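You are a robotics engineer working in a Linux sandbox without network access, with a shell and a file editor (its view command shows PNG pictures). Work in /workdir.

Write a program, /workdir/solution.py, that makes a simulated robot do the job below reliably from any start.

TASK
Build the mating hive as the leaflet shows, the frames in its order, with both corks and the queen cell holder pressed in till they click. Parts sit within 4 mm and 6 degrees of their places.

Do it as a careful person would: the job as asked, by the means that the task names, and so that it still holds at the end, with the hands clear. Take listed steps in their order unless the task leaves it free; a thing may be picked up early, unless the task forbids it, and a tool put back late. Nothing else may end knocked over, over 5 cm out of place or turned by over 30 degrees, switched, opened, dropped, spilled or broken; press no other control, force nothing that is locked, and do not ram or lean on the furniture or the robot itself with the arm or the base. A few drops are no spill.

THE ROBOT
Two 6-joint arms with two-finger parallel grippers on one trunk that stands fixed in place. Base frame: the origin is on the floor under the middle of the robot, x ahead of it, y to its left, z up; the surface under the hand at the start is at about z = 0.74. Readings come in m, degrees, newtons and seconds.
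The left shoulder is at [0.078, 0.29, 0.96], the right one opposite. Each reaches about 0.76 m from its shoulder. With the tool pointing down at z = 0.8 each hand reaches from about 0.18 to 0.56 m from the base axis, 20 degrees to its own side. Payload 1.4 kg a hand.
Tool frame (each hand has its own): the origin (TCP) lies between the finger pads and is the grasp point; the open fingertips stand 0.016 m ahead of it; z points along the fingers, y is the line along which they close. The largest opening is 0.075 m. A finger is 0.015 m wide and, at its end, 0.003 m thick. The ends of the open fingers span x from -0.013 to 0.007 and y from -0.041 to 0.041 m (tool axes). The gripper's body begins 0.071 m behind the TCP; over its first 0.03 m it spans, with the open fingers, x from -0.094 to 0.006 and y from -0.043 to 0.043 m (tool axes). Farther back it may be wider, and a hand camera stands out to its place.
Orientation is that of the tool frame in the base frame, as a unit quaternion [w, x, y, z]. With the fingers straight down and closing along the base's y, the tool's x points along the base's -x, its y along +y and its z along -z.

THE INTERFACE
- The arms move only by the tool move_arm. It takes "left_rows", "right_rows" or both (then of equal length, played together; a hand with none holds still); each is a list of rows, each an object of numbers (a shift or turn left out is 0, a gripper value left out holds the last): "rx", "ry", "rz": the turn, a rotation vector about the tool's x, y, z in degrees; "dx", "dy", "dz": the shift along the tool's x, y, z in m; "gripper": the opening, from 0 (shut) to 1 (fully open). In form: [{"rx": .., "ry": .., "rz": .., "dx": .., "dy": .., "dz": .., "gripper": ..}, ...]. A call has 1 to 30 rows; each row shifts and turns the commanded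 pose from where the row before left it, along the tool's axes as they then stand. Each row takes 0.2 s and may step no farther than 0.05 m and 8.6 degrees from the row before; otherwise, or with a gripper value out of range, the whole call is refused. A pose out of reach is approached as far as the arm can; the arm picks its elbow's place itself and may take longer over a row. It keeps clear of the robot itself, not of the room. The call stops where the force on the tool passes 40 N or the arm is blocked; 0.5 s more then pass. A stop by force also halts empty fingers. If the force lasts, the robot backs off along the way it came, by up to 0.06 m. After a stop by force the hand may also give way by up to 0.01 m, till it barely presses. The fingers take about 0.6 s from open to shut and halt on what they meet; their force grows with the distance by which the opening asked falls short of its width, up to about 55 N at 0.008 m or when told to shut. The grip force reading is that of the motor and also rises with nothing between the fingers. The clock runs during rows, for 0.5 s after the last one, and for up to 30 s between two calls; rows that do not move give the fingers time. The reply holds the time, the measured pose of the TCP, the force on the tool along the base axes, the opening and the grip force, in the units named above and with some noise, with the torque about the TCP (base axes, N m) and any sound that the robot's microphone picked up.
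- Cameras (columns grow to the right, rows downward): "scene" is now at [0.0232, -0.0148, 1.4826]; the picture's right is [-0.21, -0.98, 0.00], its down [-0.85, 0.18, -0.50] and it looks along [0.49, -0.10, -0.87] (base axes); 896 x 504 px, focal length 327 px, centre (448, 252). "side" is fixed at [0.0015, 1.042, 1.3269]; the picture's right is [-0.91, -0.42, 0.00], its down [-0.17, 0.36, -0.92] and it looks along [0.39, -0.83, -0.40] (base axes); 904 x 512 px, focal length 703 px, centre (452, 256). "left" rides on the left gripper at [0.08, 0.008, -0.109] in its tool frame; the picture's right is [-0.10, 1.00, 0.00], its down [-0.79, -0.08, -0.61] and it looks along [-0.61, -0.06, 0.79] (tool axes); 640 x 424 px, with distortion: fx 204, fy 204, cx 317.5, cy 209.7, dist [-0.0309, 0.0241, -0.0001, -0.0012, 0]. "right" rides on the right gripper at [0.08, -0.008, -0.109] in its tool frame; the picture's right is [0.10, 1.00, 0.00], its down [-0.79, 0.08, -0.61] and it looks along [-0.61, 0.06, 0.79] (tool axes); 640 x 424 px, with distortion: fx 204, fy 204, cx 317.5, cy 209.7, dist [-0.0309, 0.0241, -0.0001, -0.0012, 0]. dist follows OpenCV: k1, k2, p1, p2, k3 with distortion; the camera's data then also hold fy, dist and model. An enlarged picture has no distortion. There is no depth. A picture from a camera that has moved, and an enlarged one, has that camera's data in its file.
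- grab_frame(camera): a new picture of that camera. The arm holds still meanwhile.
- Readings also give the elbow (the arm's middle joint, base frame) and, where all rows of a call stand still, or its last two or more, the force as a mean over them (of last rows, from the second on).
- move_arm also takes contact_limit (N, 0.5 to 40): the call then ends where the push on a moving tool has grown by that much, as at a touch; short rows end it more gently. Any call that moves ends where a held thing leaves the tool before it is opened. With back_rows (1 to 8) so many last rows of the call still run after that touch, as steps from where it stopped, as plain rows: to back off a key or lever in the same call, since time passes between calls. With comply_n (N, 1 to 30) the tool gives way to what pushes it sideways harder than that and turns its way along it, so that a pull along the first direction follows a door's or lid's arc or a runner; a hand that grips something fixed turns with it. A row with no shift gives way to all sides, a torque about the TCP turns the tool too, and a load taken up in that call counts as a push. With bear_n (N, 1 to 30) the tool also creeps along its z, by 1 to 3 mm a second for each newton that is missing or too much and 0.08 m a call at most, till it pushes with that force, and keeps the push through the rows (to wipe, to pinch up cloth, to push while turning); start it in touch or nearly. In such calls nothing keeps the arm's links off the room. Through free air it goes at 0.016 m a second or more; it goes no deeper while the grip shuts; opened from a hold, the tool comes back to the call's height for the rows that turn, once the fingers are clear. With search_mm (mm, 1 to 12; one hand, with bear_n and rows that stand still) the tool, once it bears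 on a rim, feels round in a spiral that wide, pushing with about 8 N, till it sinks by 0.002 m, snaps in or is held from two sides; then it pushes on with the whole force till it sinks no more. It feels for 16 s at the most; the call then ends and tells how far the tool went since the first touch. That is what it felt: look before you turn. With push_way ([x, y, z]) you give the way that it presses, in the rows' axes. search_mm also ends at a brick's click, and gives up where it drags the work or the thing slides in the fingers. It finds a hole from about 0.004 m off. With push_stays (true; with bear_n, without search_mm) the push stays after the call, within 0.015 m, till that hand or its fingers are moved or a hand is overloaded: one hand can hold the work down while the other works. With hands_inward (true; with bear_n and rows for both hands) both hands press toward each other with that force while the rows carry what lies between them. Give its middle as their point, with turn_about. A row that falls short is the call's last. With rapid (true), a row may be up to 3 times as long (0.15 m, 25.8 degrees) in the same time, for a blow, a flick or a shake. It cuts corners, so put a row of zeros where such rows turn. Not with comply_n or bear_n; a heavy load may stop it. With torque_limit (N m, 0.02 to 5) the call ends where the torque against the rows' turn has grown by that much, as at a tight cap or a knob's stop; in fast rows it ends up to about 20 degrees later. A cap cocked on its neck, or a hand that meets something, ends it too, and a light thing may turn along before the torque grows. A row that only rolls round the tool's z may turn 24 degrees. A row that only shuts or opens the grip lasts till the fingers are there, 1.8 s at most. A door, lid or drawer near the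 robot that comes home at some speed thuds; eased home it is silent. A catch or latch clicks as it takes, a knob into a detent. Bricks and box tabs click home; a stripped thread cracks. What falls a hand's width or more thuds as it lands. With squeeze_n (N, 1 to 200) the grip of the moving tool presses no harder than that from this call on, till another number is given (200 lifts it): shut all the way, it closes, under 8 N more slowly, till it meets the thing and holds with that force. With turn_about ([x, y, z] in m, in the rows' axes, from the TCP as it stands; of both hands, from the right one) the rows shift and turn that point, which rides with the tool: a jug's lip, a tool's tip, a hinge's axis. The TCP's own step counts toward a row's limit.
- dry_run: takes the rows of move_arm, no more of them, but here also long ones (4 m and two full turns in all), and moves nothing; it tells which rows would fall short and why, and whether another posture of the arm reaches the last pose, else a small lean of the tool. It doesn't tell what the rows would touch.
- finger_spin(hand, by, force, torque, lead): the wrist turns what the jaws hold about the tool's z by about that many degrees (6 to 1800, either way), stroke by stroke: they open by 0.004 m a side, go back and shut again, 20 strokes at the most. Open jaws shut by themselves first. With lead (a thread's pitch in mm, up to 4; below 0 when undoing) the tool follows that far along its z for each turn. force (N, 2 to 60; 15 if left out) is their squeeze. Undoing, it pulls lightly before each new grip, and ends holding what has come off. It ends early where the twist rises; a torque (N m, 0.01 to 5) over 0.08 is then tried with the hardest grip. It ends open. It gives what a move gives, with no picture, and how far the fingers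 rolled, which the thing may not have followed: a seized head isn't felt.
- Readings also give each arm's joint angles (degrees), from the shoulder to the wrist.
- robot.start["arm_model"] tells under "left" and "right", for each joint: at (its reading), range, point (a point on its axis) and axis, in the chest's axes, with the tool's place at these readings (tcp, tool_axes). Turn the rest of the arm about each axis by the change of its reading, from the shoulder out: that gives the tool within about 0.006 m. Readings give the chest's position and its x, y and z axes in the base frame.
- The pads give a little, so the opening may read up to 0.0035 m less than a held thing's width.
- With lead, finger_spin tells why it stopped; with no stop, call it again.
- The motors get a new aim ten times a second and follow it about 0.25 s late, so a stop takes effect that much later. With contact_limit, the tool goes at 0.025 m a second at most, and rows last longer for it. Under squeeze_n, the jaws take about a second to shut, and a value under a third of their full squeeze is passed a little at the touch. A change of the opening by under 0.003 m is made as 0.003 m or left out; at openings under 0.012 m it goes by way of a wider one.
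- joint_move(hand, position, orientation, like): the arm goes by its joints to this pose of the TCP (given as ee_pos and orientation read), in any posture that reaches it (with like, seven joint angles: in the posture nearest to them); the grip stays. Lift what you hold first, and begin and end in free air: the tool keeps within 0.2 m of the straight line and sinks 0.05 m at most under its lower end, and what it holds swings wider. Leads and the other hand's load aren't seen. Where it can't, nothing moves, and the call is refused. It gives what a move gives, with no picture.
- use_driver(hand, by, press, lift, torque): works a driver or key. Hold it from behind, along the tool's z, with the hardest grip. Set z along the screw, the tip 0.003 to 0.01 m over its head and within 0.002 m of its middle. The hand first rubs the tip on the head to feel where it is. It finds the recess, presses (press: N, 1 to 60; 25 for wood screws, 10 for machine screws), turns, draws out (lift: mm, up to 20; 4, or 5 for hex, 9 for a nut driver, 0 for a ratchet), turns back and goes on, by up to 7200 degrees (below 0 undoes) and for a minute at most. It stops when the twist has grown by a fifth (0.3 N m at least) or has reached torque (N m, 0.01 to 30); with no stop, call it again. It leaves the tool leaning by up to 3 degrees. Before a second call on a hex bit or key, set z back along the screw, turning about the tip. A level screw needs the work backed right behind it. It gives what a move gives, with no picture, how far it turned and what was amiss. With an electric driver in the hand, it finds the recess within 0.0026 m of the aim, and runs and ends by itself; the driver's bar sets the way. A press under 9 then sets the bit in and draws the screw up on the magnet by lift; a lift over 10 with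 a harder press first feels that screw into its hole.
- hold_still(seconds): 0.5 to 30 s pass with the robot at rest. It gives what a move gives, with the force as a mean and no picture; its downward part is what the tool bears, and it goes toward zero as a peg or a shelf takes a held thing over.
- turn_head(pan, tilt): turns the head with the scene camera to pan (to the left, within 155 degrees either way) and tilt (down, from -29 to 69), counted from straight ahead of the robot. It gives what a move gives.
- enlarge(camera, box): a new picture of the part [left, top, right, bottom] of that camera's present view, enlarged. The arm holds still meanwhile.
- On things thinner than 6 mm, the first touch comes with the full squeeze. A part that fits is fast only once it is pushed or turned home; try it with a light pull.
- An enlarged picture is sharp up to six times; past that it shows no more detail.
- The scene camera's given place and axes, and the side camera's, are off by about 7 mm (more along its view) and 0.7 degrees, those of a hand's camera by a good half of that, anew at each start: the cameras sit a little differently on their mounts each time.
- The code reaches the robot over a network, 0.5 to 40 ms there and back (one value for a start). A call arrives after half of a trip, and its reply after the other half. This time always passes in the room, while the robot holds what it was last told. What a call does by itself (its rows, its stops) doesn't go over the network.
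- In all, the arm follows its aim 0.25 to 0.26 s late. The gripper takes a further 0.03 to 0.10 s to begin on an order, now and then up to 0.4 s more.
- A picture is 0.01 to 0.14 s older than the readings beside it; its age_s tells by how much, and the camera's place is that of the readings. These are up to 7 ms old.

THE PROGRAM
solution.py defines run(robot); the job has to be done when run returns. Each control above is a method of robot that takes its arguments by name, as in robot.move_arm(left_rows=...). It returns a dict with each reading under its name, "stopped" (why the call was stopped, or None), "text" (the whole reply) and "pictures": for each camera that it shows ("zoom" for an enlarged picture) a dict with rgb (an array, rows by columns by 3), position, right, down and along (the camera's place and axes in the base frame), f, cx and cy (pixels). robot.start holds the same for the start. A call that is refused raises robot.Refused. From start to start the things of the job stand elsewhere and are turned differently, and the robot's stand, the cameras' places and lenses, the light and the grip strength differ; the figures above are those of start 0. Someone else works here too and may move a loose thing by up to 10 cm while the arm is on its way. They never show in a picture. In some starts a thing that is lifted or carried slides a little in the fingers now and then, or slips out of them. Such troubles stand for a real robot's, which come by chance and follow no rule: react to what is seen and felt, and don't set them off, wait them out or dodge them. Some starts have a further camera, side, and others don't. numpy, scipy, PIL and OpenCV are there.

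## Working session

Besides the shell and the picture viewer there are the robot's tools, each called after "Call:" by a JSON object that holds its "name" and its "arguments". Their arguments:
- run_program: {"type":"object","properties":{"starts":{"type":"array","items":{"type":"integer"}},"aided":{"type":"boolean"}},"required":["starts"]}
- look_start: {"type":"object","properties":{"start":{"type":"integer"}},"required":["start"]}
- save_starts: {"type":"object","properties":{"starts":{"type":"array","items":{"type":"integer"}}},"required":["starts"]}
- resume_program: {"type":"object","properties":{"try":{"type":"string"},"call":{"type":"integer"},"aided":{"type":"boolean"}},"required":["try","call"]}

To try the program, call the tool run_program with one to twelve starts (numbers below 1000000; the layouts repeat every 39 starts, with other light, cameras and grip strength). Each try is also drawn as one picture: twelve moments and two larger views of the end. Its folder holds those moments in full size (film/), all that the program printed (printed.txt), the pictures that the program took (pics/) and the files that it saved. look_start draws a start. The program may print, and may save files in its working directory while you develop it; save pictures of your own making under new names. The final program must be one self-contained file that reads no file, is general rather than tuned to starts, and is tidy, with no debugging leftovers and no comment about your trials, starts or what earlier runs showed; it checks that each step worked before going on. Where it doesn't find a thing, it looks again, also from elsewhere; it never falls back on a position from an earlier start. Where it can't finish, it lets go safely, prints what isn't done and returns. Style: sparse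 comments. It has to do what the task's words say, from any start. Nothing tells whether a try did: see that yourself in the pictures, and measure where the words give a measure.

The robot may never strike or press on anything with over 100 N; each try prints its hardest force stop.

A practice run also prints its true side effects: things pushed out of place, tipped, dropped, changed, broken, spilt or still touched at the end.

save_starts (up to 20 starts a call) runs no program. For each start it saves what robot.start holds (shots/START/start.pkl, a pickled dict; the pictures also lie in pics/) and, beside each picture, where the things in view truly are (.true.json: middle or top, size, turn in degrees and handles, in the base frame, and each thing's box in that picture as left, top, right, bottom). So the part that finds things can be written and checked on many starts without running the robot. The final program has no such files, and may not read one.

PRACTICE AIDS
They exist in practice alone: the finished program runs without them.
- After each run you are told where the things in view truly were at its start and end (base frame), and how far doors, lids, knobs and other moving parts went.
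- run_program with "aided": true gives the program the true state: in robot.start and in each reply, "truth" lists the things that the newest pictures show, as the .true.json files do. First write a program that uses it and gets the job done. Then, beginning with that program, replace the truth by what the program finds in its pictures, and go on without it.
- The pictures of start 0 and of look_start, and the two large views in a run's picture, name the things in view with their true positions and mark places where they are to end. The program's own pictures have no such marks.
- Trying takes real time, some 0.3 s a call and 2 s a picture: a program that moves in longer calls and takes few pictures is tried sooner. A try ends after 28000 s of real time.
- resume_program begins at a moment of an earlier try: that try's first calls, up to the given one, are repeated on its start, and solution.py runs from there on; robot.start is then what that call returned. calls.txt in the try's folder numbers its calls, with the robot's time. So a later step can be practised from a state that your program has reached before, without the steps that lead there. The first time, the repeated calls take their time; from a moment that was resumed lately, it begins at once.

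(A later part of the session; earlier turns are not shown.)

View /tmp/m.jpg

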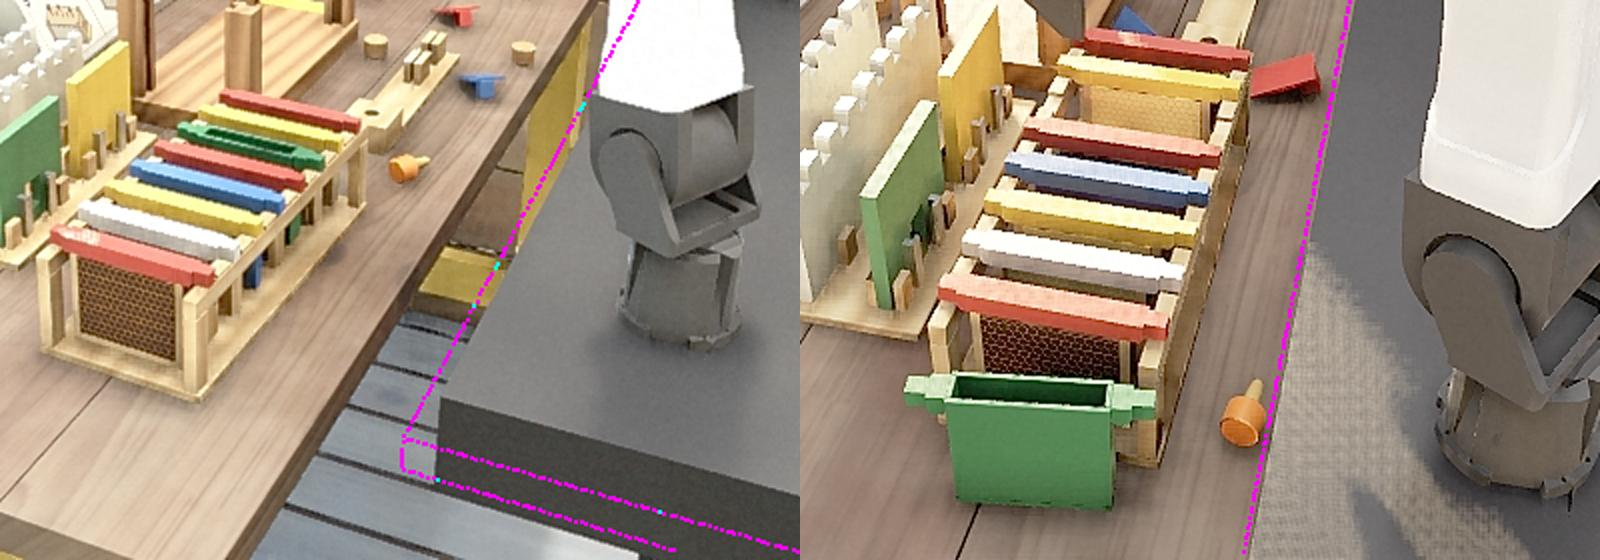

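```bash
cd /workdir; ls; wc -l src/*; cat src/i_arm.py
```

```text
b0.pkl
b1.pkl
bp.py
build.py
dev.py
dev2.py
dims.py
e1.py
e2.py
ed.py
kv.pkl
lg.sh
mont.py
par.sh
pics
runs
shots
solution.py
src
src_old
src_old2
src_old3
start0
t_b2.py
t_bench.py
t_bundle.py
t_col.py
t_col2.py
t_dbg.py
t_dbg2.py
t_dim.py
t_dry.py
t_find.py
t_fing.py
t_fing2.py
t_fitdim.py
t_grip.py
t_hole.py
t_jump.py
t_kin.py
t_leaf.py
t_leaf2.py
t_log.py
t_look.py
t_mos.py
t_odds.py
t_plan.py
t_plat.py
t_rack.py
t_rel.py
t_roof.py
t_slide.py
t_small.py
t_tmp.py
t_world.py
t_zoom.py
v
w0.pkl
worlds.pkl
ws
x1.py
x2.py
x3.py
x4.py
x5.py
x_common.py
x_survey.py
z_debug.py
   205 src/a_kin.py
   125 src/b_solid.py
   121 src/c_shapes.py
   293 src/d_see.py
   170 src/e_find.py
   236 src/f_world.py
   151 src/g_hand.py
   398 src/h_plan.py
   181 src/i_arm.py
   300 src/j_job.py
   289 src/k_build.py
  2469 total


# ---------------------------------------------------------------- moving an arm

PARKED = np.array([-110.0, 0, 65, 85, 90, 0])
MARKS = np.array([(0, 0, 16), (-95, 0, -50), (95, 0, -130), (-44, 0, -166)]) * MM
STILL = {'dx': 0.0}


class Snag(Exception):
    """A step didn't go as it should."""


def route(chain, room, start, goal, width, load, other):
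    """Joint angles to pass through on a clear way, which keeps the more distance the farther it is from its ends."""
    marks = np.vstack([MARKS, load[::max(1, len(load) // 8)]])
    ends = placed(chain.forward(np.array([start, goal]))[0], marks)

    def free(q, ease):
        T = chain.forward(q)[0]
        away = np.linalg.norm(placed(T, marks)[:, None] - ends, axis=-1).max(-1).min(-1) / ease
        grade = np.digitize(away, (0.025, 0.05, 0.09))
        good = room.clear(chain, q, width, grade, load if len(load) else None) & np.all((q > Q_LOW) & (q < Q_HIGH), 1)
        good[good] = apart(*balls(chain, q[good], width, load[::3]), *other) > np.array([-0.02, -0.005, 0.01, 0.03])[grade[good]]
        return good | (away < 0.008)

    def farthest(a, b, ease):
        """How much of the way from a to b is clear, from 0 to 1."""
        sweep = np.linalg.norm(np.diff(placed(chain.forward(np.linspace(a, b, 5))[0], marks), axis=0), axis=-1).max(1).sum()
        s = np.linspace(0, 1, int(sweep / 0.009) + 3)
        for some in np.split(np.arange(1, len(s)), [4, 14, 40]):
            good = free(a + s[some, None] * (b - a), ease) if len(some) else np.ones(1, bool)
            if not good.all():
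                return s[some[good.argmin()] - 1]
        return 1

    def length(path):
        return np.linalg.norm(np.diff(path, axis=0) * (1, 1, 0.8, 0.6, 0.5, 0.3), axis=-1).sum(0)

    def shortened(path, ease):
        kept = [0]
        while kept[-1] < len(path) - 1:
            i = kept[-1]
            kept.append(next(k for k in range(len(path) - 1, i, -1) if k == i + 1 or farthest(path[i], path[k], ease) == 1))
        return [path[k] for k in kept]

    if farthest(start, goal, 1) == 1:
        return [start, goal]
    trees, found = ([[start]], [[goal]]), []
    for k in range(1500):
        ease = 1 + k // 300 * 0.6
        mine, theirs = trees[k % 2], trees[1 - k % 2]
        branch = mine[RNG.integers(len(mine))]
        T, far = chain.forward(branch[-1])[0][0], RNG.uniform(0.04, 0.14)
        if k % 6 < 2 or k < 8:
            step = Z * RNG.uniform(0.2, 1) - T[:3, 2] * RNG.uniform(0, 1) * (k > 1) + RNG.normal(0, min(0.03 * k, 0.5), 3)
            aim = chain.solve(shifted(T, far * unit(step)))[0][0]
        else:
            aim = branch[-1] + far * (RNG.normal(0, 130, 6) - (0, 130, 0, 0, 0, 0)) + (theirs[0][0] - branch[-1]) * RNG.uniform(-0.7, 0.7, 6).clip(0)
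        share = farthest(branch[-1], aim, ease)
        if share > 0.2:
            mine.append(branch + [branch[-1] + (aim - branch[-1]) * share * 0.9])
            for match in sorted(theirs, key=lambda t: length([mine[-1][-1], t[-1]]) + 0.3 * length(t))[:2]:
                if farthest(mine[-1][-1], match[-1], ease) == 1:
                    found.append(shortened((mine[-1] + match[::-1])[::1 - 2 * (k % 2)], ease))
        if len(found) > 3 or found and k > 100:
            return min(found, key=length)
    raise Snag('no clear way for the %s arm' % chain.hand)


class Arm(Chain):
    """An arm: q is what its joints read, aim what they are told, T where its tool truly is, and load what it holds at G."""

    def __init__(self, robot, hand):
        super().__init__(hand)
        self.robot, self.other, self.view = robot, None, None
        self.q, self.load, self.G, self.opening, self.lost, self.clicked = None, None, None, 0.075, False, False
        self.note(robot.start)
        self.aim = self.q
        self.eye = inv(self.T) @ View(robot.start['pictures'][hand]).told

    def note(self, reply):
        read = pose(reply[self.hand + '_ee_pos'], Rotation.from_quat(np.roll(reply[self.hand + '_orientation'], -1)).as_matrix())
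        q = arm_solve(self.hand, read)[0][0]
        if self.q is not None and np.linalg.norm(q - self.q) > 0.1:
            self.travel(np.linalg.norm(q - self.q))
        self.q, self.width, self.force = q, reply[self.hand + '_gripper_width'], np.array(reply[self.hand + '_contact_force'])
        self.update()

    def update(self):
        self.T = self.forward(self.q)[0][0]
        if self.load is not None:
            self.load.T = self.T @ inv(self.G)

    def play(self, qs, extra=(STILL,), **options):
        """Sends the joints through qs, one row each."""
        Ts = arm_chain(self.hand, np.vstack([self.aim, *qs]))[0]
        steps = [inv(a) @ b for a, b in zip(Ts, Ts[1:])]
        rows = [dict(zip(('dx', 'dy', 'dz', 'rx', 'ry', 'rz'), np.r_[D[:3, 3], np.degrees(rotvec(D))].tolist())) for D in steps] + list(extra)
        self.lost = False
        for some in np.array_split(np.arange(len(rows)), (len(rows) + 29) // 30):
            reply = self.robot.move_arm(**{self.hand + '_rows': [rows[i] for i in some]}, **options)
            self.clicked |= 'click' in reply['text']
            self.note(reply)
            self.other.note(reply)
            if reply['stopped']:
                self.aim, self.lost = self.q, 'left the tool' in reply['stopped']
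                raise Snag(reply['stopped'])
            self.aim = [self.aim, *qs][min(some[-1] + 1, len(qs))]

    def rows(self, qs, pace):
        """Thins out a dense path to rows of at most pace metres."""
        qs = np.asarray(qs)
        pts = placed(arm_chain(self.hand, qs)[0], np.vstack([np.eye(3), -np.eye(3)]) * 0.25)
        count = np.r_[0, np.cumsum(np.linalg.norm(np.diff(pts, axis=0), axis=-1).max(1) / pace + 1e-9)]
        ticks = np.linspace(0, count[-1], int(count[-1]) + 2)[1:]
        return list(np.column_stack([np.interp(ticks, count, joint) for joint in qs.T]))

    def shake(self, q, size):
        """Rows of a dying shake, which leaves the joints in the middle of their friction and play."""
        return [q + size * a * np.array([1, -0.7, 0.7, 1, 1, 1.3]) for a in np.repeat([1, -0.75, 0.55, -0.4, 0.27, -0.15, 0], 2) if size]

    def follow(self, nodes, shake):
        qs = []
        for a, b in zip(nodes, nodes[1:]):
            dense = np.linspace(a, b, 100)
            pts = placed(arm_chain(self.hand, dense)[0], MARKS)
            rest = np.minimum(*[np.linalg.norm(pts - end, axis=-1).max(1) for end in pts[[0, -1]]])
            qs += self.rows(dense, np.minimum(0.012 + 0.3 * rest[1:], 0.033))
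        self.play(qs + self.shake(qs[-1], shake))
        self.aim = self.q

    def line(self, T, pace):
        """Rows for a straight move of the aim to a true pose."""
        start = self.forward(self.aim)[0][0]
        qs, spare = self.solve([blend(start, T, s) for s in np.linspace(0, 1, 12)])
        if spare[-1] < -4 or np.abs(np.diff(qs, axis=0)).max() > 25:
            raise Snag('out of reach of the %s arm' % self.hand)
        return self.rows(np.vstack([self.aim, qs[1:]]), pace)

    def glide(self, T, pace=0.008, shake=0.0):
        qs = self.line(T, pace)
        self.play(qs + self.shake(qs[-1], shake))
        if shake:
            self.aim = self.q

    def bear(self, force, **options):
        """Presses straight down."""
        self.play([], [STILL] * 12, bear_n=force, push_way=(-self.T[2, :3]).tolist(), **options)
        self.aim = self.q

    def grip(self, *widths):
        self.play([], [{'gripper': float(np.clip(w / 0.075, 0, 1))} for w in widths] + [STILL])

    def body(self):
        """The gripper and its load, as things that hide others."""
        return gripper(self.T, self.width) + [self.load] * (self.load is not None)

    def carried(self):
        return np.zeros((0, 3)) if self.load is None else carry(inv(self.G), outline(self.load.name))

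    def picture(self, pts, least=250):
        """An enlarged picture from the hand's camera that takes in these points."""
        lens = self.robot.start['pictures'][self.hand]
        size = np.array(lens['rgb'].shape[1::-1])
        local = carry(inv(self.T @ self.eye), pts)
        px = (local[:, :2] / local[:, 2:].clip(0.02) * lens['f'] + (lens['cx'], lens['cy'])).clip(0, size)
        half = size / 2 * np.clip(np.max((np.ptp(px, axis=0) + 40) / size), least / size[0], 0.96)
        middle = ((px.min(0) + px.max(0)) / 2).clip(half, size - half)
        view = View(self.robot.enlarge(camera=self.hand, box=[int(v) for v in (*middle - half, *middle + half)])['pictures']['zoom'])
        self.view, view.T = view, self.T @ self.eye
        return view

    def find_fingers(self):
        """Finds how the camera truly sits, from the outline of the open fingers."""
        view = self.picture(carry(self.T, np.array([(0, 55, 16), (0, -55, 16), (0, 0, -35)]) * MM))
        fingers, roots = gripper(self.T, self.width, FINGER_FACE)[:2], Thing('', Shape([block((-100, 8), 170, (-80, -40), 'black')]), self.T)
        if merit_of(fit([view], fingers, [roots], [Unknown([view], view.T[:3, 3], leeway(3.2, 0.25))])) < 0.7:
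            return False
        self.eye = inv(self.T) @ view.T
        return True
```

```bash
cd /workdir; cat src/j_job.py
```

```text
# ---------------------------------------------------------------- moving and looking

class Hands:
    """The two arms in the world of things."""

    def __init__(self, robot):
        self.robot, self.world = robot, World()
        self.arms = [Arm(robot, hand) for hand in HANDS]
        self.arms[0].other, self.arms[1].other = self.arms[::-1]

    def room(self, but=()):
        return self.world.room([arm.load for arm in self.arms] + list(but))

    def go(self, arm, q, shake=0.0):
        other = arm.other
        nodes = route(arm, self.room(), arm.q, q, arm.width, arm.carried(), balls(other, other.q, other.width, other.carried()))
        arm.follow([arm.aim] + nodes[1:], shake)

    def reach(self, arm, T, shake=0.0):
        q, spare = arm.solve(T)
        if spare[0] < -4:
            raise Snag('out of reach of the %s arm' % arm.hand)
        self.go(arm, q[0], shake)

    def park(self, arm):
        if arm.load is None and np.abs(arm.q - PARKED).max() > 5:
            self.go(arm, PARKED)

    def overview(self, pan=-8, tilt=57):
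        for arm in self.arms:
            self.park(arm)
        self.robot.turn_head(pan=pan, tilt=tilt)
        view = mosaic([self.robot.enlarge(camera='scene', box=[left, top, left + 304, top + 171])['pictures']['zoom']
                       for top in (84, 249) for left in (0, 296, 592)])
        view.T = view.told @ self.world.level
        return view

    def vantage(self, arm, part, T):
        """A pose well clear of everything, from which the hand sees a part that it is to grip at T."""
        back, up = np.array(list(itertools.product((45, 60, 80, 105), (0, 20, 45, 75, 110)))).T
        Ts = np.array([shifted(T @ at(0, 0, -b), Z * u * MM) for b, u in zip(back, up)])
        q, spare = arm.solve(Ts)
        room, other = self.room(), arm.other
        near = apart(*balls(arm, q, arm.width), *balls(other, other.q, other.width, other.carried()))
        cost = (np.hypot(back, up) + 100 * ~self.room([part]).shows(eyes_of(Ts), T[:3, 3]) + 80 * ~room.clear(arm, q, arm.width, 3)
                + 200 * ~room.clear(arm, q, arm.width, 2) + 80 * (near < 0.02) + 1000 * (spare < 0))
        return Ts[cost.argmin()] if cost.min() < 500 else T @ at(0, 0, -STAND_OFF)

    @staticmethod
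    def focus(arm, part, T):
        corners = np.vstack([part.corners, carry(T, part.shape.corners)])
        tips = carry(arm.T, np.array([(0, 40, 16), (0, -40, 16), (20, 0, 50)]) * MM)
        return np.vstack([corners[(corners - arm.T[:3, 3]) @ arm.T[:3, 0] > -0.04], tips])

    def look(self, arm, pts, target=None, ways=None):
        """Looks at some points and corrects the arms, the load and the things. Returns how well each thing fits."""
        view, world, other = arm.picture(pts), self.world, arm.other
        own, others = arm.body(), other.body()
        fixed = [t for t in world.known([arm.load, other.load]) if t.name != 'leaflet']
        near = [t for t in fixed if np.linalg.norm(t.centre - pts.mean(0)) < t.shape.radius + 0.5 * np.linalg.norm(np.ptp(pts, axis=0)) + 0.2]
        everything = near + own + others + [world['leaflet'], PLATFORM]

        def match(things, unknowns, most=500, wide=True):
            return fit([view], things, [t for t in everything if t and t not in things], unknowns, most, wide, 3 if wide else 1)

        eye = Unknown([view] + own, arm.T[:3, 3], arm.ways(arm.q))
        match(near, [eye], 200)
        unknowns = [eye] + [Unknown(world.family(b), b.centre, slack(b) / 2) for b in near if b.base is None and b is not target]
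        if target is not None and target is other.load:
            unknowns.append(Unknown(others, other.T[:3, 3], np.hstack([other.ways(other.q), leeway(3, 1)])))
            match([target], unknowns[-1:])
        elif target is not None:
            for u in unknowns:
                u.leave(target)
            ways = slack(target) if ways is None else ways
            kin = [t for t in world.family(target) if t not in own] if target.base is None else [target]
            match(kin, [Unknown(kin, target.centre, ways)])
            unknowns.append(Unknown(kin, target.centre, ways / 2))
        shares = match(near + [target] * (target is not None and target not in near), unknowns, wide=False)
        if arm.load is not None and arm.load.sure:
            part, tool = arm.load, own[2].T
            ways = np.hstack([leeway((3, 0.4, 3), (0.7, 4, 0.7), tool), leeway(0, (0, 0, 3 * (part.name in ROUND)), part.T)])
            held = Unknown([part], tool[:3, 3], ways)
            shares.update(match([part], [held], 700))
            if shares[part][0] < 0.45:
                first, slid = (shares[part], part.T), Unknown([part], tool[:3, 3], ways * 3)
                shares.update(match([part], [slid], 700))
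                if shares[part][0] < 0.6:
                    shares[part], part.T = first
            arm.G = inv(part.T) @ tool
        if target is not None and target is other.load:
            other.learn(other.q, others[2].T, unknowns[-1].doubt)
        arm.learn(arm.q, own[2].T, eye.doubt)
        arm.update()
        other.update()
        return shares

    def calibrate(self, arm):
        self.park(arm.other)
        x, side = self.world['hive'].T[0, 3], SIDE[arm.hand]
        down = turn(Y, 180)
        arm.grip(0.075)
        for k, T in enumerate((pose((0.5 * x + 0.09, 0.2 * side, 1.0), down),
                               pose((x - 0.12, -0.08 + 0.2 * side, 0.98), turn(Z, -45 * side) @ turn(Y, -15) @ down),
                               pose((x - 0.1, -0.08 + 0.16 * side, 0.97), turn(Z, 10 * side) @ turn(Y, -25) @ down))):
            self.reach(arm, T)
            if k == 0:
                arm.find_fingers()
            self.look(arm, carry(arm.T, [(0.08, 0.3, 0.2), (0.08, -0.3, 0.2), (0, 0, 0.016)]))


# ---------------------------------------------------------------- taking and setting

class Handler(Hands):
    def see_part(self, arm, part, least):
        share, n = self.look(arm, self.focus(arm, part, part.T), part)[part]
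        if share < least and n >= 20 or not part.sure and share < 0.55:
            part.sure = part is arm.other.load
            raise Snag('the %s is not where it was' % part.name)
        part.sure = True

    def sight(self, arm, part, hold):
        """Brings the open hand near a part and looks. Tells whether the part lies as it was thought to."""
        before, arm.opening = part.T, hold.opening
        arm.grip(hold.opening)
        self.reach(arm, self.vantage(arm, part, part.T @ hold.A))
        self.see_part(arm, part, 0.45)
        shift, angle = gap(before @ hold.G, part.T @ hold.G)
        return shift < 6 * MM and angle < 6

    def close_on(self, arm, part, hold):
        """Brings the open fingers round a part by sight and shuts them. Returns the tool's pose in the part's frame."""
        def wanted(back=0):
            return part.T @ hold.A @ at(0, 0, -back)

        self.reach(arm, wanted(STAND_OFF), 0.5)
        self.see_part(arm, part, 0.3)
        room = min((hold.opening - hold.width) / 2, 7 * MM)
        if abs((inv(wanted()) @ arm.T)[1, 3]) > 0.4 * room or room < 4 * MM:
            arm.glide(wanted(0.8 * STAND_OFF), shake=0.5)
            self.see_part(arm, part, 0.3)
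        for _ in range(3):
            arm.glide(wanted())
            self.see_part(arm, part, 0.2)
            if gap(arm.T, wanted())[0] < 2.5 * MM:
                break
        if gap(arm.T, wanted())[0] > 6 * MM:
            raise Snag('the fingers do not get round the %s' % part.name)
        G = inv(part.T) @ arm.T
        arm.grip(*np.arange(hold.opening - 8 * MM, hold.width + 6 * MM, -8 * MM), hold.width + 2 * MM, hold.width - 3 * MM, 0, 0)
        return G

    def take(self, arm, part, hold):
        G = hold.G @ inv(hold.A) @ self.close_on(arm, part, hold)
        if not -5 * MM < arm.width - hold.width < 4 * MM:
            raise Snag('the fingers missed the %s' % part.name)
        y = unit(G[:3, 1] * (1, 1, 0)) if part.name in ROUND and abs(hold.G[2, 1]) < 0.5 else hold.G[:3, 1]
        arm.G = tool_pose(G[:3, 3] + y * ((hold.G[:3, 3] - G[:3, 3]) @ y), G[:3, 2] - y * (G[:3, 2] @ y), y)
        arm.load, arm.hold = part, hold

    def see_load(self, arm, T=None, target=None, ways=None):
        """Checks by sight that the load is still held as planned. Tells whether the thing that it is to go to is in its place."""
        part = arm.load
        shares = self.look(arm, self.focus(arm, part, part.T if T is None else T), target, ways)
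        share, n = shares[part]
        if share < 0.25 and n >= 30 and arm.width < arm.hold.width - 2 * MM:
            arm.lost = True
            raise Snag('the %s is not in the hand' % part.name)
        shift, angle = gap(arm.G, arm.hold.G)
        if shift > 7 * MM or angle > 8 and part.name not in ROUND:
            arm.hold = Holds(arm.G, arm.hold.width, arm.hold.opening, 0)
            raise Snag('the %s has slid in the fingers' % part.name)
        kin = {t: shares[t] for t in self.world.family(target) if t in shares} if target else {}
        return sum(n for _, n in kin.values()) < 40 or merit_of(kin) > 0.3

    def pick(self, arm, part, hold):
        way = way_out(part)
        self.take(arm, part, hold)
        arm.source, part.base = (part.base, part.T), None
        arm.glide(shifted(arm.T, way[-1]))
        self.see_load(arm)

    def let_go(self, arm):
        hold = arm.hold
        arm.glide(arm.T)
        arm.load, arm.opening = None, hold.opening
        arm.grip(hold.width + 2 * MM, hold.opening)
        arm.glide(arm.T @ at(0, 0, -STAND_OFF))

    def hand_over(self, arm, plan):
        part, taker = arm.load, plan.taker
        self.reach(arm, plan.S @ arm.G)
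        self.see_load(arm)
        self.sight(taker, part, plan.take)
        self.take(taker, part, plan.take)
        taker.source = arm.source
        self.let_go(arm)
        self.park(arm)
        self.see_load(taker)

    def lower(self, arm, S):
        part = arm.load
        arm.glide(shifted(S, 0.006 * Z) @ arm.G)
        arm.glide(shifted(S, -0.004 * Z) @ arm.G, 0.002)
        self.let_go(arm)
        part.T, part.sure = S, False

    def set_down(self, arm, S):
        part = arm.load
        self.reach(arm, shifted(S, 0.03 * Z) @ arm.G)
        self.see_load(arm, S)
        self.lower(arm, S)
        part.sure = self.look(arm, self.focus(arm, part, S), part)[part][0] > 0.55

    def insert(self, arm, parent, local):
        """Brings the load over its place, feels it into its guides and lowers it home."""
        part = arm.load
        name, gate = part.name, GATE.get(part.name, DEPTH[part.name])
        lean = 1.2 * ('slide' in name)

        def place(height=0.0, x=0.0, y=0.0):
            return parent.T @ local @ at(x, y, height)

        def see():
            if not self.see_load(arm, place(), parent):
                raise Snag('the hive is not where it was')

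        def above():
            return part.off(place())[:, 2].max()

        def wiggle(heights, size, lean):
            path = [place(h, size * np.sin(k * 0.41), lean + size * np.sin(k * np.pi / 3)) for k, h in enumerate(heights)]
            arm.play(list(arm.solve(np.array(path + [place(heights[-1], 0, lean)]) @ arm.G)[0]))

        hovers = [place(DEPTH[name] + h, 0, -8 * lean) @ arm.G for h in (25, 17, 10)]
        self.reach(arm, next((T for T in hovers if arm.solve(T)[1][0] > 0), hovers[-1]))
        see()
        arm.source, arm.clicked = (self.world['hive'], place()), False
        if gate < DEPTH[name]:
            arm.glide(place(DEPTH[name] + 6) @ arm.G)
        for attempt in range(4):
            for _ in range(3):
                arm.glide(place(gate + 4, 0, -2 * lean) @ arm.G, shake=0.5)
                see()
                if np.abs(part.off(place(gate + 4, 0, -2 * lean))[:, :2]).max() < 2:
                    break
            if name in PRESSED:
                break
            wiggle(np.maximum(gate + 3 - np.arange(22 + 6 * attempt), gate - 6), 2.0 + 0.9 * attempt, lean)
            see()
            if above() < gate - 2:
                break
        else:
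            raise Snag('the %s does not go in' % name)
        if name in PRESSED:
            arm.bear(25 if arm.T[2, 2] < -0.9 else 12, search_mm=4)
        for attempt in range(8 * (name not in PRESSED)):
            goal = max(above() - 25, -4)
            arm.glide(place(goal) @ arm.G, 0.005)
            if above() < 2.5:
                break
            if goal < 0 or above() > goal + 6:
                see()
                if above() < 2.5 + attempt * (goal < 0):
                    break
                wiggle([max(above() - 6, -4)] * 15, 2, 0)
        self.let_go(arm)
        self.confirm(arm, part, place)

    def press(self, part, place):
        """Presses on a part that sits in its hole with the shut fingertips, till it clicks."""
        planner = Planner(self.arms, self.room([part]), part.name, [place], [0.03 * Z], None)
        plan = cheapest(planner.direct(arm, pushes(part.name)) for arm in self.arms)
        if not np.isfinite(plan.cost):
            raise Snag('no way to press the %s' % part.name)
        arm = plan.chain
        self.park(arm.other)
        self.reach(arm, shifted(place, 0.035 * Z) @ plan.hold.G)
        arm.grip(0)
        arm.clicked, arm.opening = False, 0
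        for height in (0.015, 0.006):
            self.see_part(arm, part, 0.2)
            arm.glide(pose(part.T[:3, 3] + height * Z, place) @ plan.hold.G, shake=0.5)
        arm.bear(30)
        arm.glide(shifted(arm.T, 0.03 * Z))
        self.see_part(arm, part, 0.2)
        part.home = arm.clicked or np.linalg.norm((part.T - place)[:3, 3]) < 2 * MM

    def confirm(self, arm, part, place):
        """Checks by sight that a part which was let go sits at its place."""
        doubt = 2 + np.abs(part.off(place())).max() / 3
        part.T, part.base = blend(part.T, place(), 0.6), self.world['hive']
        share, n = self.look(arm, self.focus(arm, part, place()), part, leeway((doubt / 2, doubt / 2, doubt), (1, 1, 0.5)))[part]
        if n >= 20 and (share < 0.3 or share > 0.55 and np.abs(part.off(place())).max() > 4):
            part.sure = share > 0.55
            raise Snag('the %s does not sit at its place' % part.name)
        if arm.clicked or part.name not in PRESSED:
            part.T, part.home = place(), True
```

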